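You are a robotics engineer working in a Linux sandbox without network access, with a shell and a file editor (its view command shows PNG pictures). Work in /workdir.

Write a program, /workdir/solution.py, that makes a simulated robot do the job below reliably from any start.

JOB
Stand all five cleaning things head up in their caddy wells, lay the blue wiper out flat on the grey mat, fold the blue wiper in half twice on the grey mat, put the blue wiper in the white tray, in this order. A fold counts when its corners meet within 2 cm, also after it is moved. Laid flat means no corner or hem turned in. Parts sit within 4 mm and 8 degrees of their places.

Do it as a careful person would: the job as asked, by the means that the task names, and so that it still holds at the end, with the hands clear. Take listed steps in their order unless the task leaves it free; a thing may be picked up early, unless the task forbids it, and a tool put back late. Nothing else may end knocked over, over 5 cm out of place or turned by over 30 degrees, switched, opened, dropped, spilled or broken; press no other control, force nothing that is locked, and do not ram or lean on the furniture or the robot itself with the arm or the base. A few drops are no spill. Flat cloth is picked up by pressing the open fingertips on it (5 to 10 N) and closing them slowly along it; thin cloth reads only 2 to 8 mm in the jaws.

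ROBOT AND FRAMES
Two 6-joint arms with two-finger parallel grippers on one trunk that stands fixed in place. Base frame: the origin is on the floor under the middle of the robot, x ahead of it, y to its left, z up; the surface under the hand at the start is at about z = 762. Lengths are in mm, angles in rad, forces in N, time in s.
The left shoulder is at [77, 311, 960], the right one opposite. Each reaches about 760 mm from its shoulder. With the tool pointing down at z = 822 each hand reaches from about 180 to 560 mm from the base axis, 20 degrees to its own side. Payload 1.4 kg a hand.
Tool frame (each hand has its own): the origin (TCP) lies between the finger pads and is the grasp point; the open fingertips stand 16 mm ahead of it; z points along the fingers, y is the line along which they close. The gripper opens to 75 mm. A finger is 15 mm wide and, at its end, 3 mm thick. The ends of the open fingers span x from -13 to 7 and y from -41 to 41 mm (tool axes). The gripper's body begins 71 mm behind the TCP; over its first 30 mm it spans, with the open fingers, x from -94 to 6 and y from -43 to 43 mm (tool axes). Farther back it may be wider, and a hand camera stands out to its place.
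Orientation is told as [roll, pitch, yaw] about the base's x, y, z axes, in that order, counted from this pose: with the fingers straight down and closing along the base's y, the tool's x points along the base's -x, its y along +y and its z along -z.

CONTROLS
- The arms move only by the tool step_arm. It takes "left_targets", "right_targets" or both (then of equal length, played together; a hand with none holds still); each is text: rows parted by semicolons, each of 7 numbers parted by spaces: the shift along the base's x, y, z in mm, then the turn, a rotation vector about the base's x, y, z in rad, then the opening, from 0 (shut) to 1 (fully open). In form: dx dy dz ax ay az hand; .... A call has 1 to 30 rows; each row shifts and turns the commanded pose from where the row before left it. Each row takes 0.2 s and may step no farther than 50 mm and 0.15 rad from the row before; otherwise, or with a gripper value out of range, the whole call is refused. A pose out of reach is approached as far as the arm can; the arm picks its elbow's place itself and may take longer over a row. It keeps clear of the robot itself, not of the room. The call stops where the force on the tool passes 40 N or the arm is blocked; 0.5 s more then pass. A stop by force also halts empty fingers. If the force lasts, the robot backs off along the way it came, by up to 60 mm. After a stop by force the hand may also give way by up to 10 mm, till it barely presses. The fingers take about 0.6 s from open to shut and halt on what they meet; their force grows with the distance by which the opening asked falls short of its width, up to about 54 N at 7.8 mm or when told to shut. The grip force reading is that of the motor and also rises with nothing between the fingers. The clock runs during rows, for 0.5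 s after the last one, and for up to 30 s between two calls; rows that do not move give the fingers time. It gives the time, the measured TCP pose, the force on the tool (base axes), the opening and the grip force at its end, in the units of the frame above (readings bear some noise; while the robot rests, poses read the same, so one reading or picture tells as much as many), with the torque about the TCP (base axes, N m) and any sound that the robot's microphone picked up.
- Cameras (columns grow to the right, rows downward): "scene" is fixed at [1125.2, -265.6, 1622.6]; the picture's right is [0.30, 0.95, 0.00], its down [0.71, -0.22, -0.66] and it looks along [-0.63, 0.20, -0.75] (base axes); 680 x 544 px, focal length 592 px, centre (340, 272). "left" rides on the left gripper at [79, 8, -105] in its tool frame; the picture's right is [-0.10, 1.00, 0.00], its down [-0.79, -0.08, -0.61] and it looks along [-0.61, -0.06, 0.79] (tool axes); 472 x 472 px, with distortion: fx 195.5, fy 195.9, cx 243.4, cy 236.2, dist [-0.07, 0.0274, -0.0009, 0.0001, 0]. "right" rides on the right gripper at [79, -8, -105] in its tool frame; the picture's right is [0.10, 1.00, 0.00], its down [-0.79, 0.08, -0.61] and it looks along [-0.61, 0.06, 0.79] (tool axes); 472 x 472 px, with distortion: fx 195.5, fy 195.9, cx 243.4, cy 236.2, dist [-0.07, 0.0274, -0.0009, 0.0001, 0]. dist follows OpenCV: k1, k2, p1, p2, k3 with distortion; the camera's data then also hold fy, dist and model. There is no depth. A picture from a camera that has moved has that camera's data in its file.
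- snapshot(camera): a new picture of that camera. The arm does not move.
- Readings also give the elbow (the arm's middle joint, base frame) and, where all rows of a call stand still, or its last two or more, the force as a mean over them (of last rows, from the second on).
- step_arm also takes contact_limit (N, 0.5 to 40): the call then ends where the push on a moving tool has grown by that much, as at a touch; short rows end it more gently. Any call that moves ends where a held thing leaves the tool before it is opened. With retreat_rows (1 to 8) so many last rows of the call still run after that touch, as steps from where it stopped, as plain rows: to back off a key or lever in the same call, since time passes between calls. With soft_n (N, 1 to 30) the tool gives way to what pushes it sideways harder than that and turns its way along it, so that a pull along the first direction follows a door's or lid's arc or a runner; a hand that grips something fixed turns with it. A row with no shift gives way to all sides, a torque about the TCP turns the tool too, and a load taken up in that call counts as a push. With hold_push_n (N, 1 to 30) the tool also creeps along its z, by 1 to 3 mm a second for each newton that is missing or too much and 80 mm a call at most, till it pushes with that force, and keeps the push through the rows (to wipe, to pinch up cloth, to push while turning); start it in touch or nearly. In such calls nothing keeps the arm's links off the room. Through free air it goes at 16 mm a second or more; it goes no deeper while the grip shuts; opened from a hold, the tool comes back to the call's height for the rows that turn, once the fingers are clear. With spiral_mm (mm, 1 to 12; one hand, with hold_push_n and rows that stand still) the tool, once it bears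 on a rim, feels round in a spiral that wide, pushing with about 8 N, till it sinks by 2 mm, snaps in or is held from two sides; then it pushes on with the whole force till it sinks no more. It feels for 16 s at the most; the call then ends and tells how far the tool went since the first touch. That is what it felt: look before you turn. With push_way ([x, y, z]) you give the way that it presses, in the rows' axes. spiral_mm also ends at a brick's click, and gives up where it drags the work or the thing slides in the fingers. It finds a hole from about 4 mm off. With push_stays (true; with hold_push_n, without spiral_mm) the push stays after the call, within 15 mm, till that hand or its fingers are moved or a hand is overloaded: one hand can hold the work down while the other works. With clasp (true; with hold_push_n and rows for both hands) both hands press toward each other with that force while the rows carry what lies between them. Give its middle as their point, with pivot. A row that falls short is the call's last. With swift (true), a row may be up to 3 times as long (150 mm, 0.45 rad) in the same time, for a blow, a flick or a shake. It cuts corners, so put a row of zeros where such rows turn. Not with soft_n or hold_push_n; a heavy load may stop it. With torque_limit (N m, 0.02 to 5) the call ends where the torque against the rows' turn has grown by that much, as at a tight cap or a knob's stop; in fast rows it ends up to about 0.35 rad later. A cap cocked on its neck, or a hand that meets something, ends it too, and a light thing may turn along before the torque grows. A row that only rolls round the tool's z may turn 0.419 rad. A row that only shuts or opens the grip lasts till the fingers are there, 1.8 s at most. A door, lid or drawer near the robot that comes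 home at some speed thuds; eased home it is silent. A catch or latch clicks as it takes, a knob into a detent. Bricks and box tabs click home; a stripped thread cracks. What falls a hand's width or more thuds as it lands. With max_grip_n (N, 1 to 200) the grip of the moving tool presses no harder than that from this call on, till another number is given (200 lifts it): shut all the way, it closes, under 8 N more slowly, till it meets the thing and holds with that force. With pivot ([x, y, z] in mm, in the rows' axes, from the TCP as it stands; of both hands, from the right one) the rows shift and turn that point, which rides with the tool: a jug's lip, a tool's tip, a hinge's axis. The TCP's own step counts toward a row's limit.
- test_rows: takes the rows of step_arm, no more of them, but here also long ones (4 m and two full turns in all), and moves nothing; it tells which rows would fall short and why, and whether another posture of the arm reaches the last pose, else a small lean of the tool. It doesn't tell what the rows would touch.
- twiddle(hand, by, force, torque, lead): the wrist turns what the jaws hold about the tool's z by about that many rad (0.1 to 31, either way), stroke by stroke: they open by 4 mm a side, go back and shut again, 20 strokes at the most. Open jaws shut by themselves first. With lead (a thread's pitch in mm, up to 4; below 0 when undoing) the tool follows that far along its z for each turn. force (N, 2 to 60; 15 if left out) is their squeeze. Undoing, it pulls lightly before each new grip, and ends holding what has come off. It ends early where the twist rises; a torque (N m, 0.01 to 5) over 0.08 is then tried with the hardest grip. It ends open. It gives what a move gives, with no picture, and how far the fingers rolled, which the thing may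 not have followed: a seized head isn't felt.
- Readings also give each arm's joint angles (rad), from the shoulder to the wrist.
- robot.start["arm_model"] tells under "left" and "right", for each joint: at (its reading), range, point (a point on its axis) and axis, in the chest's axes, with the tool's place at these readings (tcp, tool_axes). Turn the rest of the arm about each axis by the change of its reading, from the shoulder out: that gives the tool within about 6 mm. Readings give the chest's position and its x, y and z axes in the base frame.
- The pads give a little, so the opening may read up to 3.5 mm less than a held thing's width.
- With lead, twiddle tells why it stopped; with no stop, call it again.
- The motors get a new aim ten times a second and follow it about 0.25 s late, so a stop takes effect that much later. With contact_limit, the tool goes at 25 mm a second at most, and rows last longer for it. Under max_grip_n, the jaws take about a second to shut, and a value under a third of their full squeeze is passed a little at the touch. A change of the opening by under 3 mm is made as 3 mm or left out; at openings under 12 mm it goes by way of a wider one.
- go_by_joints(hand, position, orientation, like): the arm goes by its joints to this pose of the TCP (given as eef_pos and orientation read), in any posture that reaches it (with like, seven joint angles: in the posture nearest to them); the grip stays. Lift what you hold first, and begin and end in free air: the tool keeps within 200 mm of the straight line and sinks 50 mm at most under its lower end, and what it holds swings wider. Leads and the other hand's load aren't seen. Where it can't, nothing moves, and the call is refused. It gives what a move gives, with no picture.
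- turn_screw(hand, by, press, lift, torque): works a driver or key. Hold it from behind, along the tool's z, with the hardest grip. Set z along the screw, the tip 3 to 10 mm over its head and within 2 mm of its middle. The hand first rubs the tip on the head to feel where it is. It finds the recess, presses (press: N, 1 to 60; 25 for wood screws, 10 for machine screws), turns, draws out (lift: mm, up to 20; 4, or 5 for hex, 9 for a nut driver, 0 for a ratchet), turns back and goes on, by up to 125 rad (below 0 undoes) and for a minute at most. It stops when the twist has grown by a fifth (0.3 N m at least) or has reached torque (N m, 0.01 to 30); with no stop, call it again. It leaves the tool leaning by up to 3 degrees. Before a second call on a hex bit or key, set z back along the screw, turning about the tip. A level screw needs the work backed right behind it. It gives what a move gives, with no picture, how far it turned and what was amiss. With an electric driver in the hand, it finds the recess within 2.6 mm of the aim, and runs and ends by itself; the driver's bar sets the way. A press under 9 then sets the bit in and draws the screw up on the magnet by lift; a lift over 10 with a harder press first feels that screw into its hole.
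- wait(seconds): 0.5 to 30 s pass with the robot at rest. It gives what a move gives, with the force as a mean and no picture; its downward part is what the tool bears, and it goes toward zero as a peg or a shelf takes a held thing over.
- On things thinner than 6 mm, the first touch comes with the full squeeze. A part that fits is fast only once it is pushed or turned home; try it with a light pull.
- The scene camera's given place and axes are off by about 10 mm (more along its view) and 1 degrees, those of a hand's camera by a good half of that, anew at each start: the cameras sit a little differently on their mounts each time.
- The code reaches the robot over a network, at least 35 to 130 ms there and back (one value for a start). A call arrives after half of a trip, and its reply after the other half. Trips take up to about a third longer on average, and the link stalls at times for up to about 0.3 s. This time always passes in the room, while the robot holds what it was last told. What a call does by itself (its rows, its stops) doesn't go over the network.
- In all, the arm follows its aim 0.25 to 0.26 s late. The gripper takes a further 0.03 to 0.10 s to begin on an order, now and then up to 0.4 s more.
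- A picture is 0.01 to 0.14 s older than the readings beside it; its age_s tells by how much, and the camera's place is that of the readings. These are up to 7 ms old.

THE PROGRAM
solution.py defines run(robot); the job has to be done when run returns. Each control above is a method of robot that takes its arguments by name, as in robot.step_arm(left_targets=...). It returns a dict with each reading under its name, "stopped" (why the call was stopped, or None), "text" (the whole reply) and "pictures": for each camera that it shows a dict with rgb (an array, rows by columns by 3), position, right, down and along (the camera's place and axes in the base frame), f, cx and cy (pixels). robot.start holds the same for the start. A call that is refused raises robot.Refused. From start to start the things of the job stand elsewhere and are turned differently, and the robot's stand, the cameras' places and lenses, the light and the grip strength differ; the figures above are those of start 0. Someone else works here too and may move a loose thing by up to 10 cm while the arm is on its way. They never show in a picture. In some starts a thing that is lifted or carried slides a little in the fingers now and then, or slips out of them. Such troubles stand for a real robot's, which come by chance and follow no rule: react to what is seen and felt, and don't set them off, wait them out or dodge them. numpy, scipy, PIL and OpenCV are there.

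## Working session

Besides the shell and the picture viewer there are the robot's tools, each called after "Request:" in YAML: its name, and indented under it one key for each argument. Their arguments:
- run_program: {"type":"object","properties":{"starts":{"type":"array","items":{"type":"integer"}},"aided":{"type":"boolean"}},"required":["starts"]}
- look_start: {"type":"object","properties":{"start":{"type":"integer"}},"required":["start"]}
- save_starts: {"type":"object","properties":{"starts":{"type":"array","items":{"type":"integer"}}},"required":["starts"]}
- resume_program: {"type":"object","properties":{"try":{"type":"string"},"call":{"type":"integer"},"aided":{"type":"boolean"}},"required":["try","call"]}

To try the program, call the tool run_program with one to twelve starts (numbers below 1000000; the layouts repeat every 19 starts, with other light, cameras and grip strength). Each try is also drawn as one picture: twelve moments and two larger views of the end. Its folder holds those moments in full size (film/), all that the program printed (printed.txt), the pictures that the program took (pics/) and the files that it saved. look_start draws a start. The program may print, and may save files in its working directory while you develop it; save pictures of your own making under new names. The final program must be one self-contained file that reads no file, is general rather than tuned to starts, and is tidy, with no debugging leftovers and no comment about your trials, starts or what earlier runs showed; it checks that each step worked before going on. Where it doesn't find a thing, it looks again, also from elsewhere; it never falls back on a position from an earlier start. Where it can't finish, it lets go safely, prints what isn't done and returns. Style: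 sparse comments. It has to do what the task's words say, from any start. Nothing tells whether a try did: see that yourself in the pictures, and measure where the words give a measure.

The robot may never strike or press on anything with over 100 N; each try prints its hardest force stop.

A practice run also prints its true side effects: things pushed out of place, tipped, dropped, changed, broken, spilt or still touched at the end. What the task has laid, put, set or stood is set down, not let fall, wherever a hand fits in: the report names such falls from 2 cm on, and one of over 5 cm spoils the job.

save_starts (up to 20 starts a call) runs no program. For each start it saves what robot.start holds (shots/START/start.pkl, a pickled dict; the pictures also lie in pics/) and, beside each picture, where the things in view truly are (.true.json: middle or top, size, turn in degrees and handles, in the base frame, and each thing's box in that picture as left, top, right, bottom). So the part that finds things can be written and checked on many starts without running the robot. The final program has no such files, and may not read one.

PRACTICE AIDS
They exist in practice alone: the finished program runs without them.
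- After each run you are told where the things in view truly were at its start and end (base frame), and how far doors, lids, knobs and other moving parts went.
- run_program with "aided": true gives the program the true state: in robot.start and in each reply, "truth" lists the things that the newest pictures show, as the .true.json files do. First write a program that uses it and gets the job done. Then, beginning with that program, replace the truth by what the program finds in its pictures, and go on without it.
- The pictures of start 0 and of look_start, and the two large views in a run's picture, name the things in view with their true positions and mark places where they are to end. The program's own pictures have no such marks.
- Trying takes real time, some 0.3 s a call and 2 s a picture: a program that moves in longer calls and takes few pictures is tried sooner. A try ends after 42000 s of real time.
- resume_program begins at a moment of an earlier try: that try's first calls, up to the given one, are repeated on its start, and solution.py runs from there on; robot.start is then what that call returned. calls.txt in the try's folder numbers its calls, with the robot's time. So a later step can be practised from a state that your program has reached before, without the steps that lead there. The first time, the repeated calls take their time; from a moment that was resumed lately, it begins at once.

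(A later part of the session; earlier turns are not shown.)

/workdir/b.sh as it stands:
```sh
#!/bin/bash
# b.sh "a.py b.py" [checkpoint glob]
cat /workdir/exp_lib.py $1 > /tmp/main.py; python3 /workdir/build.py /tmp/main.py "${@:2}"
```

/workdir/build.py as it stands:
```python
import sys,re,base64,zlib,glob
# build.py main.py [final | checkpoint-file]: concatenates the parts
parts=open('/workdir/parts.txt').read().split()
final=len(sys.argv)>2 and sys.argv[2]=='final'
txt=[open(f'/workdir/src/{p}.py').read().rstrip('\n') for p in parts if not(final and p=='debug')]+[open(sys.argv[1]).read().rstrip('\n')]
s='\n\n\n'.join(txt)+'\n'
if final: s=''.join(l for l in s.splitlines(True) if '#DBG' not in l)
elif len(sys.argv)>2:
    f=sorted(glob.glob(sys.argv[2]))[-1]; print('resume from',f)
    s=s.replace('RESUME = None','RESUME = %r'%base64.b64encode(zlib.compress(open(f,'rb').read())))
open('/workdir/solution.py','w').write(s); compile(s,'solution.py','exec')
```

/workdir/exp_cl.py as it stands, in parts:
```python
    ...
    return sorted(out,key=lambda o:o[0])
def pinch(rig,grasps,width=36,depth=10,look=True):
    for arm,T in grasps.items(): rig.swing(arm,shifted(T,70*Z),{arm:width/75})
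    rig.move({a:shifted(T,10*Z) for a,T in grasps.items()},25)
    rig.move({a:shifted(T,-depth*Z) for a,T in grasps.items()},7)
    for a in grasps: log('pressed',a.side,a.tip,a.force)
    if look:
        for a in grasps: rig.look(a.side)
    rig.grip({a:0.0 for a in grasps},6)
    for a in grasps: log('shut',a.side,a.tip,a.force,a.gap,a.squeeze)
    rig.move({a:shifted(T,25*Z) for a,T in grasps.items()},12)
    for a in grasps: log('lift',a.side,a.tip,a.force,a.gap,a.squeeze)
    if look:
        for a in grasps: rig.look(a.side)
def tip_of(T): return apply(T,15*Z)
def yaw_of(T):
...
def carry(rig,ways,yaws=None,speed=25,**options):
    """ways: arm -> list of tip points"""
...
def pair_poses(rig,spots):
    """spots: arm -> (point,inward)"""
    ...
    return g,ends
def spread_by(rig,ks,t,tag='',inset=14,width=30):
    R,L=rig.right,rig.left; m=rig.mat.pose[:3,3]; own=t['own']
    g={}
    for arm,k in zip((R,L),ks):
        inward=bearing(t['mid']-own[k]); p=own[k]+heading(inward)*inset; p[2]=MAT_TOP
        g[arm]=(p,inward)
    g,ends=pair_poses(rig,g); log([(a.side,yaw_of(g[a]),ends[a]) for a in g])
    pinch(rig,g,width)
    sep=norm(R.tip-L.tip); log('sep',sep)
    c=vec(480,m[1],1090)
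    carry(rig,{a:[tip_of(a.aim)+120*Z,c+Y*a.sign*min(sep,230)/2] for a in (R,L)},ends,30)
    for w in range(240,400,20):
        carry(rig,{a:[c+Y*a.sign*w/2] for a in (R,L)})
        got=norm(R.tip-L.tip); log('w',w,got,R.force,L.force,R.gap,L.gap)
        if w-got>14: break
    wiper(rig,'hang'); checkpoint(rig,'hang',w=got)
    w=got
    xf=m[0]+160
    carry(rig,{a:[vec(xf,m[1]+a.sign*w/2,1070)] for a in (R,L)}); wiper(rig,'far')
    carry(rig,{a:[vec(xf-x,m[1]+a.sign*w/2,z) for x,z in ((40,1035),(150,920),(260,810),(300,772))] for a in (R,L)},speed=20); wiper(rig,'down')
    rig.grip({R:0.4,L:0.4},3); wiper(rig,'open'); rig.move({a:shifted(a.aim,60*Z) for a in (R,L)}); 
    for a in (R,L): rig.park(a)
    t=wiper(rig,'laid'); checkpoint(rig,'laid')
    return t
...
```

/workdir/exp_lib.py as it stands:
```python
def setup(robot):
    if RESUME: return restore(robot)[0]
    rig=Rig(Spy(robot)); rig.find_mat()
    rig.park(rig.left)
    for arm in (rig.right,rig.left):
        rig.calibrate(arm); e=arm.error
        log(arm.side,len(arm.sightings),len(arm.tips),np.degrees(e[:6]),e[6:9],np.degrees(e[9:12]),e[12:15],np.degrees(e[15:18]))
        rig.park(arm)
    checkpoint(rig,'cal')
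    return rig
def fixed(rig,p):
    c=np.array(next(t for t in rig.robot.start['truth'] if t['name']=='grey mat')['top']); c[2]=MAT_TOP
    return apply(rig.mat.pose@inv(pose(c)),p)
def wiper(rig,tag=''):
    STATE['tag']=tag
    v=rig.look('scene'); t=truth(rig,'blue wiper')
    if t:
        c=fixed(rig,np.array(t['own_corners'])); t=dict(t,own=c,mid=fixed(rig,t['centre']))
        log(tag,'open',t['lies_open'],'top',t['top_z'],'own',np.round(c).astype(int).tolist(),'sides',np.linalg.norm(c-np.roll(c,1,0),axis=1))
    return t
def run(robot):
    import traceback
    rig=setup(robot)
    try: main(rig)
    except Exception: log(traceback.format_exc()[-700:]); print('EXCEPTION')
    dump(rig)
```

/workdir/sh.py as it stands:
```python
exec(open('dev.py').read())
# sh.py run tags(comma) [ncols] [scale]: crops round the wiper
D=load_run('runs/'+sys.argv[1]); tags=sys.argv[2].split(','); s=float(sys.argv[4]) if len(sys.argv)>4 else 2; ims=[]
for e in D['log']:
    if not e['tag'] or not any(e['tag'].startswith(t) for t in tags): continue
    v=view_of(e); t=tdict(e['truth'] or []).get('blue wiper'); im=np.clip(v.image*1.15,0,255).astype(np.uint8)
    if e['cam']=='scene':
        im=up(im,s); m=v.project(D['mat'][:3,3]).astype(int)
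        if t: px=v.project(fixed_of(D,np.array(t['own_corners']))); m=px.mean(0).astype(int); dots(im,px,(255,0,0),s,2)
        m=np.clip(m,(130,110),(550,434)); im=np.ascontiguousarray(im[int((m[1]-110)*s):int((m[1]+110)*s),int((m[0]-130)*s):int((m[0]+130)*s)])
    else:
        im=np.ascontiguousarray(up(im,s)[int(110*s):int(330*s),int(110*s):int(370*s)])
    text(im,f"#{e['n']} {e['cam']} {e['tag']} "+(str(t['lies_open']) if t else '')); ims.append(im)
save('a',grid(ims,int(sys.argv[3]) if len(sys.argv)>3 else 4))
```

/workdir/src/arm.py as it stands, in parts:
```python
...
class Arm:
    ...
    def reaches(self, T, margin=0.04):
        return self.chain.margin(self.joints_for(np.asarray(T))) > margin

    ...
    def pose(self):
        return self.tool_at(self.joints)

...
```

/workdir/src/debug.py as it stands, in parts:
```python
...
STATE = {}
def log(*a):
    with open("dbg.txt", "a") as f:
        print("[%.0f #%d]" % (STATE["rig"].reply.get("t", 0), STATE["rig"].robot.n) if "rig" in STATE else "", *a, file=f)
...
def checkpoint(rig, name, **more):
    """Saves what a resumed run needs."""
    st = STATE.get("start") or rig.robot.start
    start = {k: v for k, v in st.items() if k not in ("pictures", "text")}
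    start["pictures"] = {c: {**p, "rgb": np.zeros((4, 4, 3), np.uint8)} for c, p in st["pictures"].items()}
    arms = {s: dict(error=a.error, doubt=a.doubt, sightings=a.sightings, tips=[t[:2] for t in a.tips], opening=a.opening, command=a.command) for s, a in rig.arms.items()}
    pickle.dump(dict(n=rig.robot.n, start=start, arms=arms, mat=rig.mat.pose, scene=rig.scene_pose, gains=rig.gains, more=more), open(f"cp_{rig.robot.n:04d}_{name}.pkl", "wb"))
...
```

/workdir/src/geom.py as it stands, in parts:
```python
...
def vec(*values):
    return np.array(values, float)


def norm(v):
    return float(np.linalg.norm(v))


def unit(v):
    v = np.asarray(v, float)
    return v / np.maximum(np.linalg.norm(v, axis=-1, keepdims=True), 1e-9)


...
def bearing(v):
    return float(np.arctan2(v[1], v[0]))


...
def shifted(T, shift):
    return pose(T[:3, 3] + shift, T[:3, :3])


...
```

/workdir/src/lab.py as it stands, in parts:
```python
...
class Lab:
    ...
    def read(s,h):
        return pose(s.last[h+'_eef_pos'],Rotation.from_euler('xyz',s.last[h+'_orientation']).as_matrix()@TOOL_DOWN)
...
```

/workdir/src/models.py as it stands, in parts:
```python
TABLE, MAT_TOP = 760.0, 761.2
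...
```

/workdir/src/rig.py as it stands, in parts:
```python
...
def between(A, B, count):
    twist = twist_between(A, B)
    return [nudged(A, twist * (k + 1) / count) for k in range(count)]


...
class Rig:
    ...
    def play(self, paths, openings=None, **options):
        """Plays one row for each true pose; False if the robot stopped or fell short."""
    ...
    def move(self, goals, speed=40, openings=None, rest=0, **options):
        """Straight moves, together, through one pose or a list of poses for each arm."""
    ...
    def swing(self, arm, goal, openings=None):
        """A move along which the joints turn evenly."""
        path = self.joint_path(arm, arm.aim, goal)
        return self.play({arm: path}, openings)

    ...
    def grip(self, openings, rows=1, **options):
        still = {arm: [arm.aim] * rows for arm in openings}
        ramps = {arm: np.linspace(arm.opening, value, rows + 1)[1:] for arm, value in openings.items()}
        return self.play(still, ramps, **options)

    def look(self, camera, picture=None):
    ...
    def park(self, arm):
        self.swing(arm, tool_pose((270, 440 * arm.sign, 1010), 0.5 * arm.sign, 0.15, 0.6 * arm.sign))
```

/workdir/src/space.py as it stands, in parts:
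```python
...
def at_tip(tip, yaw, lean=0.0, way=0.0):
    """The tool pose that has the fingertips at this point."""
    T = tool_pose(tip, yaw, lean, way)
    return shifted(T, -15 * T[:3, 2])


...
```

View /workdir/v/a.png

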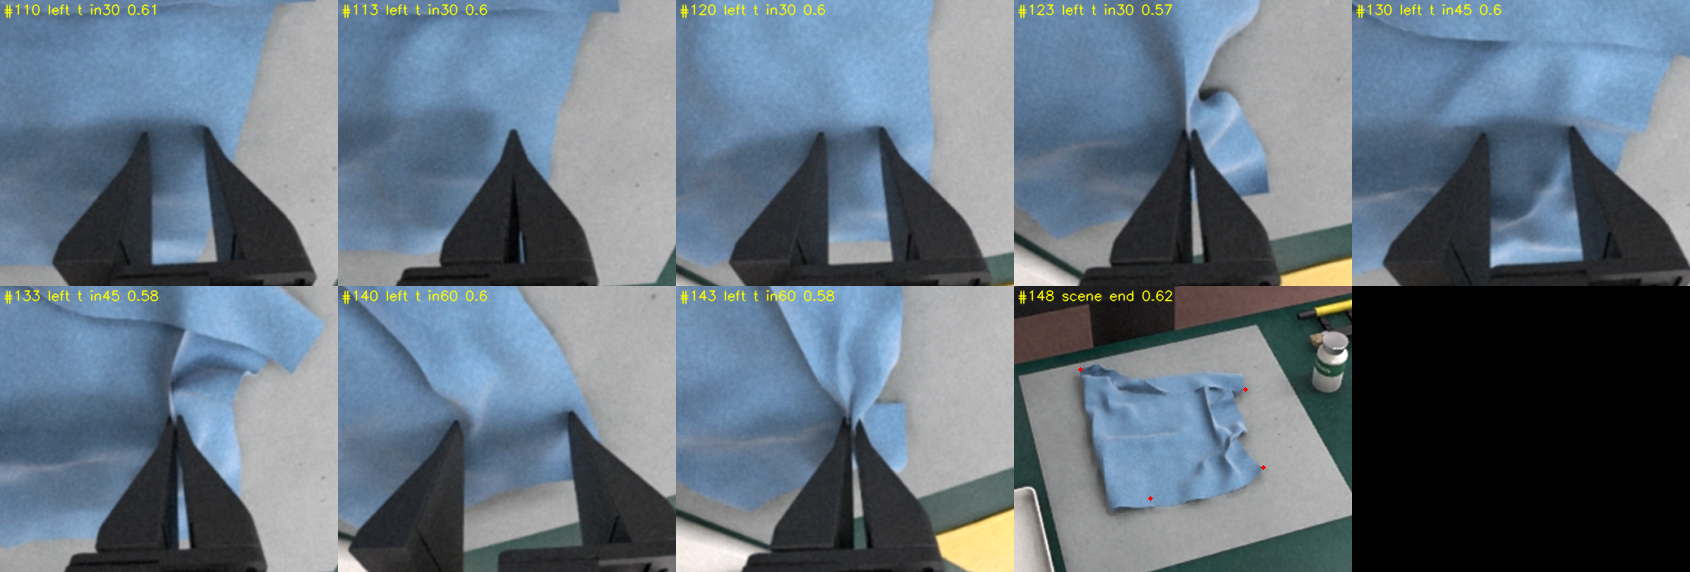

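```bash
cd /workdir && python3 - <<'EOF'
s=open('/workdir/exp_cl.py').read()
a=s.index('def pinch(rig'); b=s.index('def tip_of')
s=s[:a]+'''def press(rig,grasps,force=8.5):
    depth={a:11 for a in grasps}
    for k in range(3):
        rig.move({a:shifted(T,-depth[a]*Z) for a,T in grasps.items()},8)
        short={a:force-a.force[2] for a in grasps}
        if max(short.values())<1.5: break
        depth={a:depth[a]+np.clip(short[a]/0.45,0,14) for a in grasps}
    for a in grasps: log('pressed',a.side,k,'%.0f'%depth[a],a.tip,a.force)
def pinch(rig,grasps,width=45,look=True):
    STATE['tag']='pinch'
    for arm,T in grasps.items(): rig.swing(arm,shifted(T,70*Z),{arm:width/75})
    rig.move({a:shifted(T,10*Z) for a,T in grasps.items()},25)
    press(rig,grasps)
    if look:
        for a in grasps: rig.look(a.side)
    rig.grip({a:0.0 for a in grasps},6)
    rig.move({a:shifted(T,25*Z) for a,T in grasps.items()},12)
    for a in grasps: log('lift',a.side,a.tip,a.force,'GAP',a.gap,a.squeeze)
    if look:
        for a in grasps: rig.look(a.side)
    return all(a.gap>0.5 for a in grasps)
'''+s[b:]
s=s.replace("inset=14,width=30","inset=22,width=45").replace("    pinch(rig,g,width)\n","    if not pinch(rig,g,width): return\n")
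open('/workdir/exp_cl.py','w').write(s)
EOF
cat > exp_c3.py <<'EOF'
def main(rig):
    R,L=rig.right,rig.left
    for a in (R,L): a.command=a.reading
    t=wiper(rig,'begin')
    spread_by(rig,(1,2),t)
EOF
./b.sh "exp_cl.py exp_c3.py" 'runs/012_start0/cp_*laid.pkl'
```

```text
resume from runs/012_start0/cp_0104_laid.pkl
```

Request:
resume_program:
  try: "012_start0"
  call: 104
  aided: true

```text
start 0: the program ran to its end; ended at 200 s after 29 calls; force stops 0; side effects: none; picture: runs/016_start0/film.png
truly, at the start (base frame, mm): cleaning caddy middle [390.0, 441.0, 778.0], turned -166.0 degrees; alcohol dispenser middle [415.0, 206.0, 806.0], turned 11.0 degrees; swab tube middle [405.0, 326.0, 803.0], turned 45.0 degrees; flux pen middle [266.0, 281.0, 767.0], turned 1.0 degrees; board brush middle [335.0, 279.0, 776.0], turned 3.0 degrees; cleaning gel bottle middle [536.0, 252.0, 804.0], turned 68.0 degrees; blue wiper middle [356.0, -339.0, 783.0], its own corners [[290.0, -286.0, 769.0], [348.0, -405.0, 761.0], [368.0, -409.0, 761.0], [383.0, -223.0, 763.0]], 27% lying open; grey mat top [455.0, -50.0, 762.0], turned -90.0 degrees; wiper tray top [600.0, -375.0, 764.0], turned -90.0 degrees; white tray middle [600.0, -375.0, 772.0], turned -90.0 degrees
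truly, at the end (base frame, mm): cleaning caddy middle [390.0, 441.0, 778.0], turned -166.0 degrees; alcohol dispenser middle [415.0, 206.0, 806.0], turned 11.0 degrees; swab tube middle [405.0, 326.0, 803.0], turned 45.0 degrees; flux pen middle [266.0, 281.0, 767.0], turned 1.0 degrees; board brush middle [335.0, 279.0, 776.0], turned 3.0 degrees; cleaning gel bottle middle [536.0, 252.0, 804.0], turned 68.0 degrees; blue wiper middle [385.0, -71.0, 765.0], its own corners [[510.0, -227.0, 763.0], [317.0, -205.0, 775.0], [343.0, 64.0, 764.0], [519.0, 58.0, 763.0]], 77% lying open; grey mat top [455.0, -50.0, 762.0], turned -90.0 degrees; wiper tray top [600.0, -375.0, 764.0], turned -90.0 degrees; white tray middle [600.0, -375.0, 772.0], turned -90.0 degrees
```

```bash
cd /workdir && rm v/a.png; cat runs/016_start0/dbg.txt | cut -c1-200; python3 sh.py 016_start0 pinch,hang,far,down,open,laid 5 1.4
```

```text
[149 #105] begin open 0.61 top 796.0 own [[533, -125, 763], [571, 14, 780], [369, 63, 789], [307, -173, 771]] sides [231.  144.4 208.5 244.9]
[149 #105] pair cost 1.754257290116795 gap 59.25827841891163
[149 #105] [('left', 1.3973872647030223, np.float64(0.05591109440170072)), ('right', 0.5833925781320404, np.float64(-0.5))]
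[162 #111] pressed left 2 17 [379.2  36.6 764.3] [-0.7  2.5 10. ]
[162 #111] pressed right 2 38 [567.8  12.2 765.9] [-0.8 -0.4  5.8]
[172 #115] lift left [374.5  43.4 780.8] [0.  0.1 0. ] GAP 1.1 32.4
[172 #115] lift right [550.9   1.  779.9] [-0.2 -0.3 -0.4] GAP 1.9 53.7
[172 #117] sep 181.44202966647833
[177 #119] w 240 238.11488956250346 [2.  0.9 1. ] [ 4.7 -2.1  2.8] 1.9 1.5
[178 #120] w 260 256.32147589946936 [-0.5 -0.4 -1.6] [-4.3  1.4 -3.7] 1.9 1.5
[179 #121] w 280 269.0965479053073 [-2.6  0.4 -3.6] [ 3.4 -3.3  4.3] 1.9 1.1
[180 #122] w 300 274.3387955674002 [0.5 3.2 0.9] [ 2.8 -3.5  2. ] 1.9 1.1
[180 #123] hang open 0.15 top 1096.0 own [[506, -188, 847], [494, -196, 1083], [501, 84, 1083], [449, 67, 844]] sides [261.1 236.4 280.1 245.2]
[182 #125] far open 0.16 top 1072.0 own [[648, -197, 825], [623, -199, 1066], [643, 79, 1067], [599, 67, 822]] sides [268.3 242.3 278.8 249.2]
[187 #127] down open 0.77 top 791.0 own [[515, -218, 763], [331, -193, 777], [343, 82, 764], [525, 66, 763]] sides [284.3 185.4 275.6 182.8]
[194 #129] open open 0.77 top 787.0 own [[516, -218, 763], [320, -199, 773], [347, 72, 764], [523, 67, 763]] sides [285.1 196.3 272.6 176.1]
[200 #133] laid open 0.77 top 787.0 own [[516, -218, 763], [322, -197, 775], [347, 72, 764], [523, 67, 763]] sides [285.1 194.6 270.5 176.1]
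```

View /workdir/v/a.png

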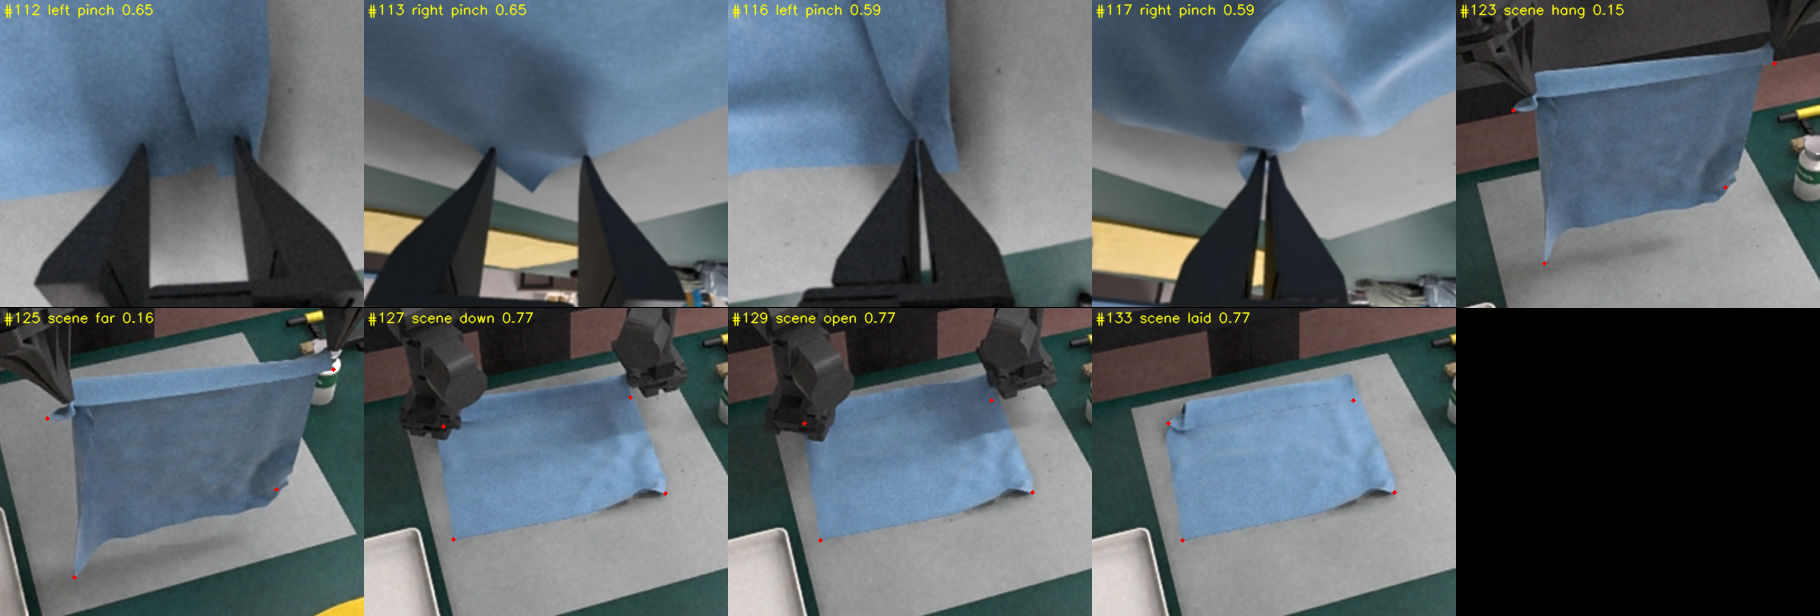

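```bash
cd /workdir
cat >> exp_cl.py <<'EOF'
def hem_grasps(rig,cr,cl,body,along=20,inside=6):
    """corners for right and left hand, body: a point of the cloth's body"""
    R,L=rig.right,rig.left
    u=unit((cl-cr)*vec(1,1,0)); n=np.cross(Z,u); n*=np.sign(n@(body-cr))
    g={}
    for arm,c,s in ((R,cr,1),(L,cl,-1)):
        p=c+s*u*along+n*inside; p[2]=MAT_TOP; g[arm]=(p,bearing(n))
    return pair_poses(rig,g)
def stretch(rig,c,w0):
    R,L=rig.right,rig.left
    for w in np.arange(w0,420,20):
        carry(rig,{a:[c+Y*a.sign*w/2] for a in (R,L)})
        got=norm(R.tip-L.tip)
        if w-got>12: break
    log('w',w,got,R.gap,L.gap)
    return got
def lay(rig,w,way,xend,H=290,zend=772):
    R,L=rig.right,rig.left; m=rig.mat.pose[:3,3]
    pts=[(370,H+12),(330,H-18),(190,H-170),(100,H-250),(60,20),(0,zend-MAT_TOP)]
    P=lambda a,d,h:vec(np.clip(xend-way*d,240,680),m[1]+a.sign*w/2,MAT_TOP+h)
    carry(rig,{a:[P(a,*pts[0])] for a in (R,L)}); wiper(rig,'far')
    carry(rig,{a:[P(a,*p) for p in pts[1:3]] for a in (R,L)},speed=20); wiper(rig,'mid')
    carry(rig,{a:[P(a,*p) for p in pts[3:]] for a in (R,L)},speed=20); wiper(rig,'down')
    STATE['tag']='down'; rig.look('right')
    rig.grip({R:0.6,L:0.6},4); rig.move({a:shifted(a.aim,60*Z) for a in (R,L)}); 
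    for a in (R,L): rig.park(a)
    t=wiper(rig,'laid'); checkpoint(rig,'laid')
    return t
EOF
cat > exp_c3.py <<'EOF'
def main(rig):
    R,L=rig.right,rig.left; m=rig.mat.pose[:3,3]
    t=wiper(rig,'begin'); own=t['own']
    g,ends=hem_grasps(rig,own[0],own[3],t['mid'])
    if not pinch(rig,g): return
    c=vec(450,m[1],1090); sep=norm(R.tip-L.tip)
    carry(rig,{a:[tip_of(a.aim)+120*Z,c+Y*a.sign*sep/2] for a in (R,L)},ends,30)
    w=stretch(rig,c,sep+10); wiper(rig,'hang'); checkpoint(rig,'hang',w=w)
    lay(rig,w,-1,m[0]-150)
EOF
./b.sh "exp_cl.py exp_c3.py" 'runs/016_start0/cp_*laid.pkl'
```

```text
resume from runs/016_start0/cp_0133_laid.pkl
```

Request:
resume_program:
  try: "016_start0"
  call: 133
  aided: true

```text
start 0: the program ran to its end; ended at 249 s after 29 calls; force stops 0; side effects: none; picture: runs/017_start0/film.png
truly, at the start (base frame, mm): cleaning caddy middle [390.0, 441.0, 778.0], turned -166.0 degrees; alcohol dispenser middle [415.0, 206.0, 806.0], turned 11.0 degrees; swab tube middle [405.0, 326.0, 803.0], turned 45.0 degrees; flux pen middle [266.0, 281.0, 767.0], turned 1.0 degrees; board brush middle [335.0, 279.0, 776.0], turned 3.0 degrees; cleaning gel bottle middle [536.0, 252.0, 804.0], turned 68.0 degrees; blue wiper middle [356.0, -339.0, 783.0], its own corners [[290.0, -286.0, 769.0], [348.0, -405.0, 761.0], [368.0, -409.0, 761.0], [383.0, -223.0, 763.0]], 27% lying open; grey mat top [455.0, -50.0, 762.0], turned -90.0 degrees; wiper tray top [600.0, -375.0, 764.0], turned -90.0 degrees; white tray middle [600.0, -375.0, 772.0], turned -90.0 degrees
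truly, at the end (base frame, mm): cleaning caddy middle [390.0, 441.0, 778.0], turned -166.0 degrees; alcohol dispenser middle [415.0, 206.0, 806.0], turned 11.0 degrees; swab tube middle [405.0, 326.0, 803.0], turned 45.0 degrees; flux pen middle [266.0, 281.0, 767.0], turned 1.0 degrees; board brush middle [335.0, 279.0, 776.0], turned 3.0 degrees; cleaning gel bottle middle [536.0, 252.0, 804.0], turned 68.0 degrees; blue wiper middle [390.0, -26.0, 765.0], its own corners [[317.0, -170.0, 777.0], [541.0, -152.0, 775.0], [509.0, 128.0, 763.0], [318.0, 62.0, 779.0]], 81% lying open; grey mat top [455.0, -50.0, 762.0], turned -90.0 degrees; wiper tray top [600.0, -375.0, 764.0], turned -90.0 degrees; white tray middle [600.0, -375.0, 772.0], turned -90.0 degrees
```

```bash
cd /workdir && rm v/a.png; cat runs/017_start0/dbg.txt | cut -c1-200; python3 sh.py 017_start0 pinch,hang,far,mid,down,open,laid 5 1.4
```

```text
[200 #134] begin open 0.77 top 787.0 own [[516, -218, 763], [322, -197, 775], [347, 72, 764], [523, 67, 763]] sides [285.1 194.6 270.5 176.1]
[200 #134] pair cost 0.8 gap 119.3606479939744
[212 #140] pressed left 2 18 [517.4  47.1 764. ] [0.8 0.1 8.2]
[212 #140] pressed right 2 19 [ 512.4 -199.   762.4] [ 0.2 -0.7  8.4]
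[217 #144] lift left [516.2  40.9 781.8] [-2.3  0.2 -0.1] GAP 2.2 52.2
[217 #144] lift right [ 510.6 -190.3  784.7] [-0.1  2.   0. ] GAP 1.9 41.2
[222 #149] w 261.2809464645644 235.9884093444497 1.9 2.2
[222 #150] hang open 0.17 top 1102.0 own [[459, -154, 1090], [428, -161, 826], [447, 106, 834], [454, 78, 1077]] sides [232.4 265.9 267.9 244.7]
[225 #152] far open 0.12 top 1078.0 own [[674, -158, 1064], [651, -164, 787], [698, 95, 799], [685, 70, 1058]] sides [228.4 278.  263.7 260.5]
[228 #154] mid open 0.53 top 898.0 own [[507, -155, 885], [626, -165, 774], [630, 108, 763], [503, 76, 871]] sides [231.4 163.1 273.3 169.6]
[231 #156] down open 0.81 top 786.0 own [[320, -154, 772], [547, -147, 774], [517, 133, 763], [312, 78, 763]] sides [232.3 227.1 282.6 213. ]
[249 #162] laid open 0.81 top 794.0 own [[322, -162, 777], [546, -142, 775], [512, 137, 763], [322, 70, 779]] sides [232.  224.7 282.1 202.7]
```

View /workdir/v/a.png

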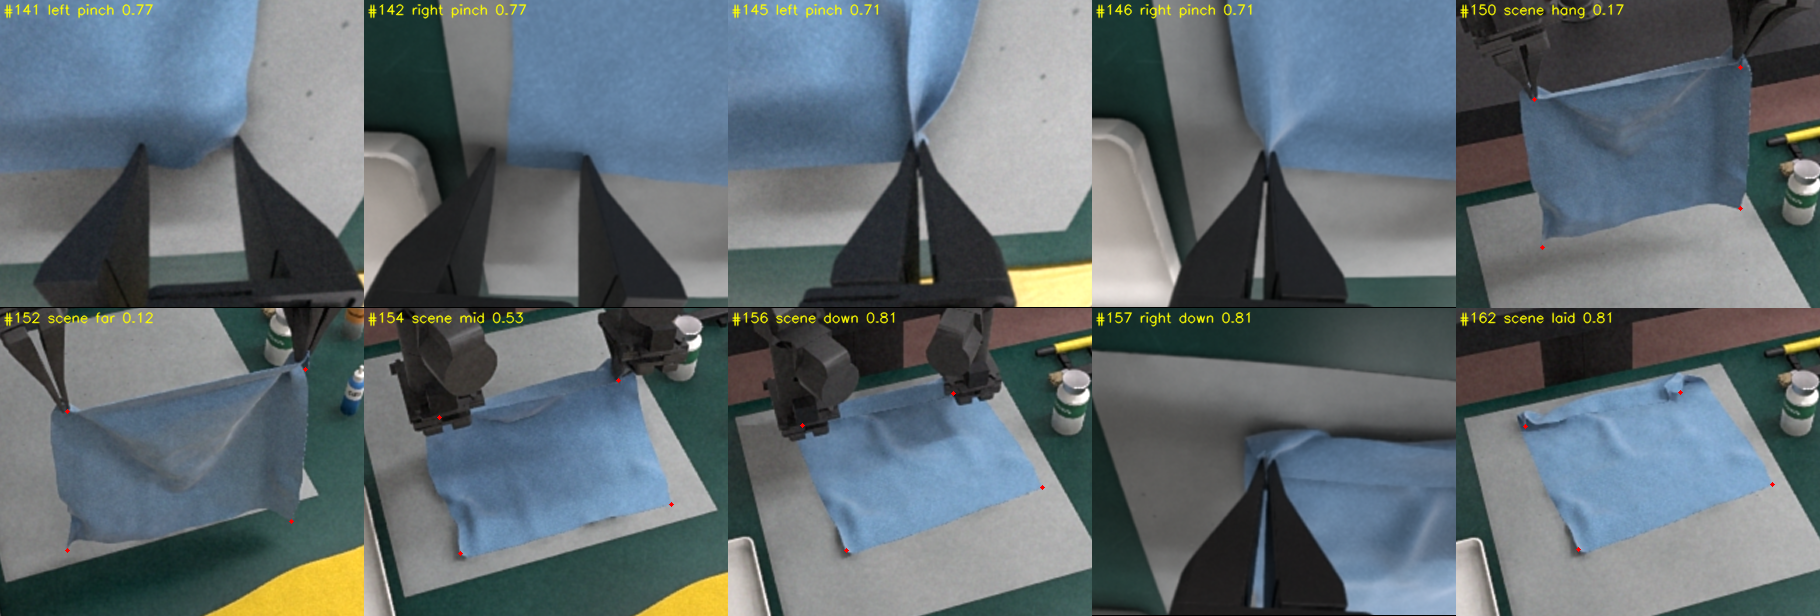

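```bash
cd /workdir
python3 - <<'EOF'
s=open('/workdir/exp_cl.py').read()
s=s.replace("""    rig.grip({R:0.6,L:0.6},4); rig.move({a:shifted(a.aim,60*Z) for a in (R,L)}); 
    for a in (R,L): rig.park(a)
    t=wiper(rig,'laid'); checkpoint(rig,'laid')
    return t
""","""    rig.grip({R:0.12,L:0.12},2); wiper(rig,'down'); rig.look('right')
    rig.play({a:between(a.aim,shifted(a.aim,Y*a.sign*45),6) for a in (R,L)},{a:np.linspace(0.18,0.5,6) for a in (R,L)}); rig.look('right')
    rig.move({a:shifted(a.aim,60*Z) for a in (R,L)}); 
    for a in (R,L): rig.park(a)
    t=wiper(rig,'laid'); checkpoint(rig,'laid')
    return t
""").replace("zend=772","zend=767")
open('/workdir/exp_cl.py','w').write(s)
EOF
cat > exp_c3.py <<'EOF'
def main(rig):
    R,L=rig.right,rig.left; m=rig.mat.pose[:3,3]
    t=wiper(rig,'begin'); own=t['own']
    g,ends=hem_grasps(rig,own[1],own[2],t['mid'],inside=9)
    if not pinch(rig,g): return
    c=vec(400,m[1],1090); sep=norm(R.tip-L.tip)
    carry(rig,{a:[tip_of(a.aim)+120*Z,c+Y*a.sign*sep/2] for a in (R,L)},ends,30)
    w=stretch(rig,c,sep+10); wiper(rig,'hang'); checkpoint(rig,'hang',w=w)
    lay(rig,w,1,m[0]+130)
EOF
./b.sh "exp_cl.py exp_c3.py" 'runs/017_start0/cp_*laid.pkl'
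```

```text
resume from runs/017_start0/cp_0162_laid.pkl
```

Request:
resume_program:
  try: "017_start0"
  call: 162
  aided: true

```text
start 0: the program ran to its end; ended at 292 s after 32 calls; force stops 0; side effects: none; picture: runs/018_start0/film.png
truly, at the start (base frame, mm): cleaning caddy middle [390.0, 441.0, 778.0], turned -166.0 degrees; alcohol dispenser middle [415.0, 206.0, 806.0], turned 11.0 degrees; swab tube middle [405.0, 326.0, 803.0], turned 45.0 degrees; flux pen middle [266.0, 281.0, 767.0], turned 1.0 degrees; board brush middle [335.0, 279.0, 776.0], turned 3.0 degrees; cleaning gel bottle middle [536.0, 252.0, 804.0], turned 68.0 degrees; blue wiper middle [356.0, -339.0, 783.0], its own corners [[290.0, -286.0, 769.0], [348.0, -405.0, 761.0], [368.0, -409.0, 761.0], [383.0, -223.0, 763.0]], 27% lying open; grey mat top [455.0, -50.0, 762.0], turned -90.0 degrees; wiper tray top [600.0, -375.0, 764.0], turned -90.0 degrees; white tray middle [600.0, -375.0, 772.0], turned -90.0 degrees
truly, at the end (base frame, mm): cleaning caddy middle [390.0, 441.0, 778.0], turned -166.0 degrees; alcohol dispenser middle [415.0, 206.0, 806.0], turned 11.0 degrees; swab tube middle [405.0, 326.0, 803.0], turned 45.0 degrees; flux pen middle [266.0, 281.0, 767.0], turned 1.0 degrees; board brush middle [335.0, 279.0, 776.0], turned 3.0 degrees; cleaning gel bottle middle [536.0, 252.0, 804.0], turned 68.0 degrees; blue wiper middle [448.0, -71.0, 764.0], its own corners [[289.0, -197.0, 776.0], [576.0, -216.0, 777.0], [613.0, 55.0, 763.0], [329.0, 80.0, 781.0]], 98% lying open; grey mat top [455.0, -50.0, 762.0], turned -90.0 degrees; wiper tray top [600.0, -375.0, 764.0], turned -90.0 degrees; white tray middle [600.0, -375.0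, 772.0], turned -90.0 degrees
```

```bash
cd /workdir && rm v/a.png; cat runs/018_start0/dbg.txt | cut -c1-200; python3 sh.py 018_start0 pinch,hang,far,mid,down,open,laid 5 1.4
```

```text
[249 #163] begin open 0.81 top 794.0 own [[322, -162, 777], [546, -142, 775], [512, 137, 763], [322, 70, 779]] sides [232.  224.7 282.1 202.7]
[249 #163] pair cost 0.8 gap 110.55243689234865
[261 #168] pressed left 1 11 [506.9 116.3 764. ] [ 4.2 -0.2  7.7]
[261 #168] pressed right 1 21 [ 537.9 -124.2  764.8] [2.2 0.9 8.1]
[266 #172] lift left [506.9 110.3 780.2] [ 5.1 -1.9 -0.5] GAP 1.9 37.4
[266 #172] lift right [ 533.5 -115.9  781.3] [-4.7 -0.6 -0.1] GAP 2.2 39.9
[271 #177] w 257.813172827418 235.59043853222107 2.2 1.9
[271 #178] hang open 0.17 top 1109.0 own [[388, -205, 850], [408, -156, 1109], [410, 75, 1091], [359, 62, 834]] sides [269.9 264.4 231.7 262.3]
[273 #180] far open 0.22 top 1081.0 own [[210, -203, 825], [253, -157, 1081], [253, 73, 1063], [180, 66, 815]] sides [270.7 263.5 230.7 258.6]
[276 #182] mid open 0.56 top 898.0 own [[286, -205, 776], [412, -154, 896], [408, 72, 880], [215, 61, 775]] sides [276.  181.  226.6 219.9]
[280 #184] down open 0.93 top 782.0 own [[300, -190, 775], [583, -158, 779], [597, 69, 770], [317, 91, 781]] sides [281.6 284.6 227.7 281.2]
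[282 #187] down open 0.94 top 781.0 own [[300, -190, 775], [582, -163, 779], [599, 74, 763], [317, 91, 781]] sides [281.6 283.1 238.2 283.2]
[292 #194] laid open 0.98 top 781.0 own [[294, -189, 776], [581, -206, 777], [617, 65, 763], [333, 88, 781]] sides [279.9 287.6 273.9 285.7]
```

View /workdir/v/a.png

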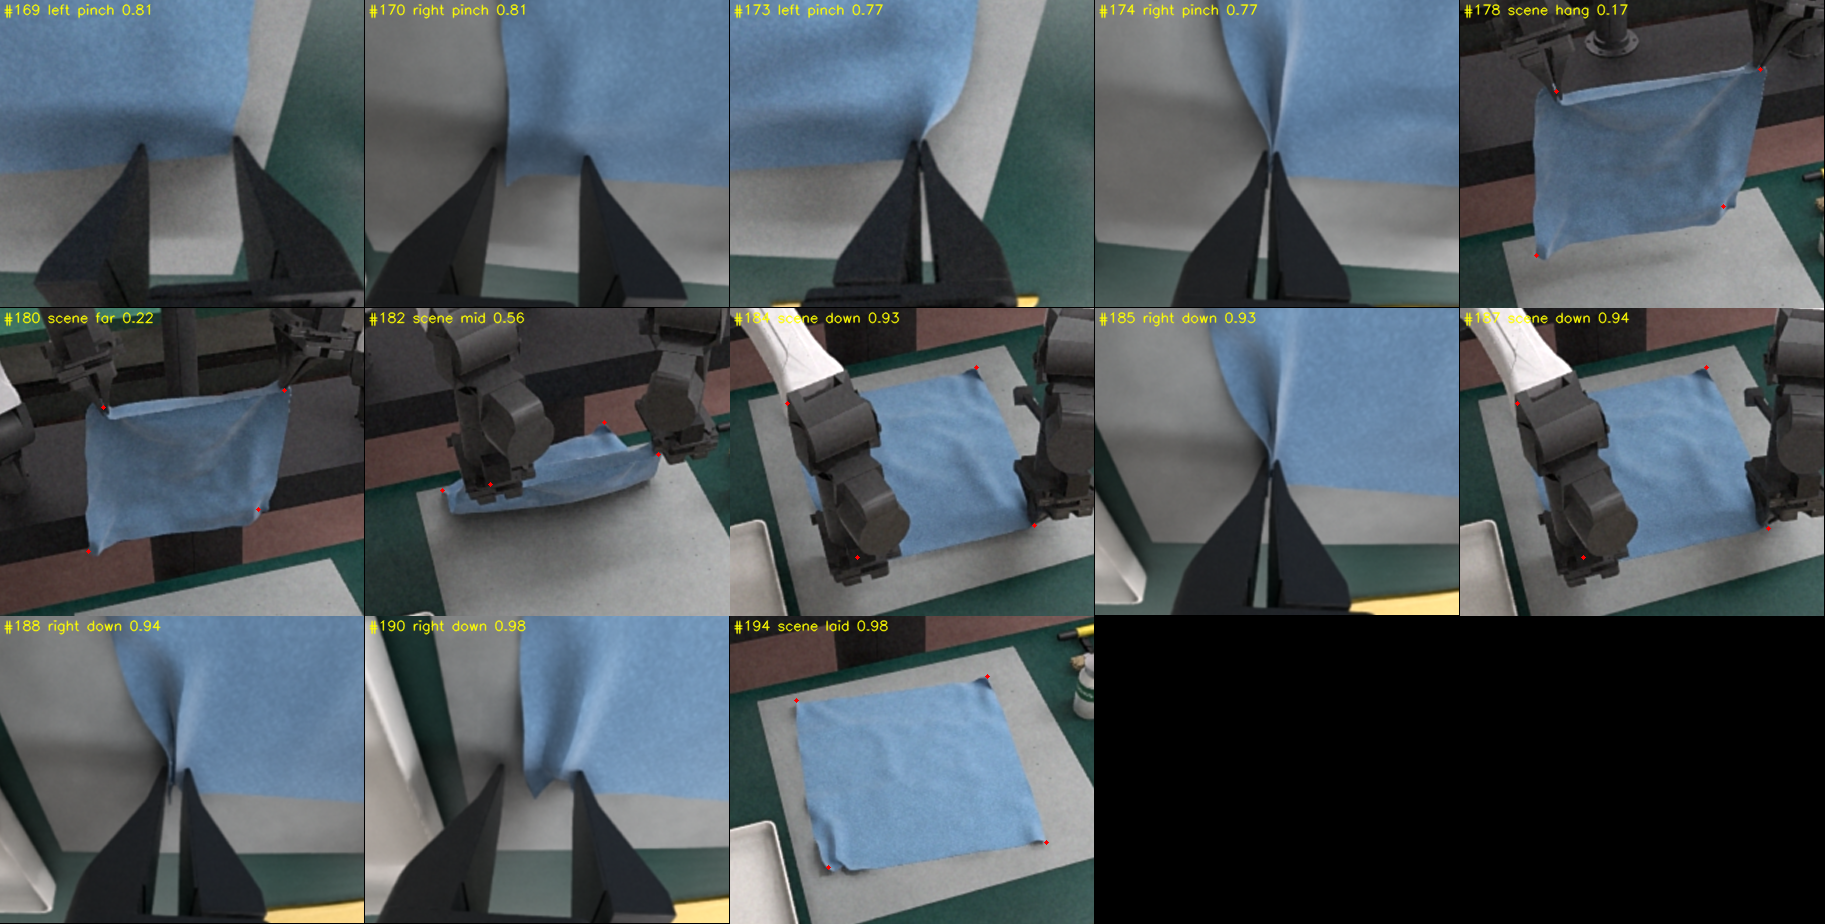

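```bash
cd /workdir
cat >> exp_cl.py <<'EOF'
def fixed_pinch(arm,p,yaw,leans):
    p=vec(p[0],p[1],MAT_TOP)
    return next(T for T in (at_tip(p,yaw,l,yaw) for l in leans) if arm.reaches(np.array([T,shifted(T,70*Z)]),0.06).all())
def finish(rig,tag='laid'):
    R,L=rig.right,rig.left
    rig.move({a:shifted(a.aim,60*Z) for a in (R,L)}); 
    for a in (R,L): rig.park(a)
    t=wiper(rig,tag); checkpoint(rig,tag); return t
EOF
cat > exp_f3.py <<'EOF'
def main(rig):
    R,L=rig.right,rig.left; m=rig.mat.pose[:3,3]
    t=wiper(rig,'begin'); own=t['own']
    pr,pl=(own[0]+own[1])/2,(own[2]+own[3])/2; u=unit((pl-pr)*vec(1,1,0))
    g={R:fixed_pinch(R,pr+u*12,bearing(u),(0.3,)),L:fixed_pinch(L,pl-u*12,bearing(-u),(0.3,))}
    if not pinch(rig,g): return
    up=lambda d:{a:shifted(g[a],d) for a in g}
    rig.move(up(Z*90),20); wiper(rig,'hang')
    rig.move(up(Z*165+X*40),20); wiper(rig,'hang'); checkpoint(rig,'hang')
    rig.move({a:[shifted(g[a],vec(x,0,z)) for x,z in ((30,145),(0,135),(-60,70),(-100,25),(-140,6))] for a in g},15); wiper(rig,'down')
    STATE['tag']='down'; rig.look('right')
    rig.play({a:between(a.aim,shifted(a.aim,Y*a.sign*40+5*Z),6) for a in (R,L)},{a:np.linspace(0.1,0.3,6) for a in (R,L)})
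    finish(rig)
EOF
./b.sh "exp_cl.py exp_f3.py" 'runs/018_start0/cp_*laid.pkl'
```

```text
resume from runs/018_start0/cp_0194_laid.pkl
```

Request:
resume_program:
  try: "018_start0"
  call: 194
  aided: true

```text
start 0: the program ran to its end; ended at 311 s after 15 calls; force stops 0; side effects: esd wiper is still touched; picture: runs/019_start0/film.png
truly, at the start (base frame, mm): cleaning caddy middle [390.0, 441.0, 778.0], turned -166.0 degrees; alcohol dispenser middle [415.0, 206.0, 806.0], turned 11.0 degrees; swab tube middle [405.0, 326.0, 803.0], turned 45.0 degrees; flux pen middle [266.0, 281.0, 767.0], turned 1.0 degrees; board brush middle [335.0, 279.0, 776.0], turned 3.0 degrees; cleaning gel bottle middle [536.0, 252.0, 804.0], turned 68.0 degrees; blue wiper middle [356.0, -339.0, 783.0], its own corners [[290.0, -286.0, 769.0], [348.0, -405.0, 761.0], [368.0, -409.0, 761.0], [383.0, -223.0, 763.0]], 27% lying open; grey mat top [455.0, -50.0, 762.0], turned -90.0 degrees; wiper tray top [600.0, -375.0, 764.0], turned -90.0 degrees; white tray middle [600.0, -375.0, 772.0], turned -90.0 degrees
truly, at the end (base frame, mm): cleaning caddy middle [390.0, 441.0, 778.0], turned -166.0 degrees; alcohol dispenser middle [415.0, 206.0, 806.0], turned 11.0 degrees; swab tube middle [405.0, 326.0, 803.0], turned 45.0 degrees; flux pen middle [266.0, 281.0, 767.0], turned 1.0 degrees; board brush middle [335.0, 279.0, 776.0], turned 3.0 degrees; cleaning gel bottle middle [536.0, 252.0, 804.0], turned 68.0 degrees; blue wiper middle [448.0, -71.0, 793.0], its own corners [[348.0, -211.0, 775.0], [522.0, -208.0, 777.0], [549.0, 70.0, 763.0], [373.0, 68.0, 780.0]], 60% lying open; grey mat top [455.0, -50.0, 762.0], turned -90.0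 degrees; wiper tray top [600.0, -375.0, 764.0], turned -90.0 degrees; white tray middle [600.0, -375.0, 772.0], turned -90.0 degrees; bench wiper middle [899.0, 101.0, 763.0], its own corners [[1086.0, -44.0, 763.0], [1043.0, 277.0, 765.0], [723.0, 241.0, 763.0], [766.0, -80.0, 764.0]], 100% lying open
EXCEPTION
```

```bash
cd /workdir && rm v/a.png; cat runs/019_start0/dbg.txt | cut -c1-200; python3 sh.py 019_start0 pinch,hang,far,mid,down,open,laid 5 1.4
```

```text
[292 #195] begin open 0.98 top 781.0 own [[294, -189, 776], [581, -206, 777], [617, 65, 763], [333, 88, 781]] sides [279.9 287.6 273.9 285.7]
[304 #201] pressed right 2 16 [ 443.  -186.6  763.8] [-1.9 -1.4  9.9]
[304 #201] pressed left 2 16 [476.6  64.4 764.7] [1.  1.7 9.1]
[309 #205] lift right [ 439.1 -185.7  785.5] [ 0.5 -0.4 -1.3] GAP 1.9 51.7
[309 #205] lift left [470.5  67.4 777.8] [-0.3 -0.5 -0.9] GAP 1.9 49.7
[311 #209] hang open 0.6 top 860.0 own [[353, -203, 775], [527, -199, 777], [553, 80, 763], [377, 76, 780]] sides [280.2 174.  279.7 176.8]
[311 #209] Traceback (most recent call last):
  File "solution.py", line 936, in run
    try: main(rig)
         ~~~~^^^^^
  File "solution.py", line 1084, in main
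    rig.move(up(Z*165+X*40),20); wiper(rig,'hang'); checkpoint(rig,'hang')
    ~~~~~~~~^^^^^^^^^^^^^^^^^^^
  File "solution.py", line 805, in move
    return self.play({arm: path + path[-1:] * rest for arm, path in paths.items()}, openings, **options)
           ~~~~~~~~~^^^^^^^^^^^^^^^^^^^^^^^^^^^^^^^^^^^^^^^^^^^^^^^^^^^^^^^^^^^^^^^^^^^^^^^^^^^^^^^^^^^^
  File "solution.py", line 770, in play
    raise Trouble(f"a move lies beyond the {arm.side} arm's reach")
<run_path>.Trouble: a move lies beyond the left arm's reach
```

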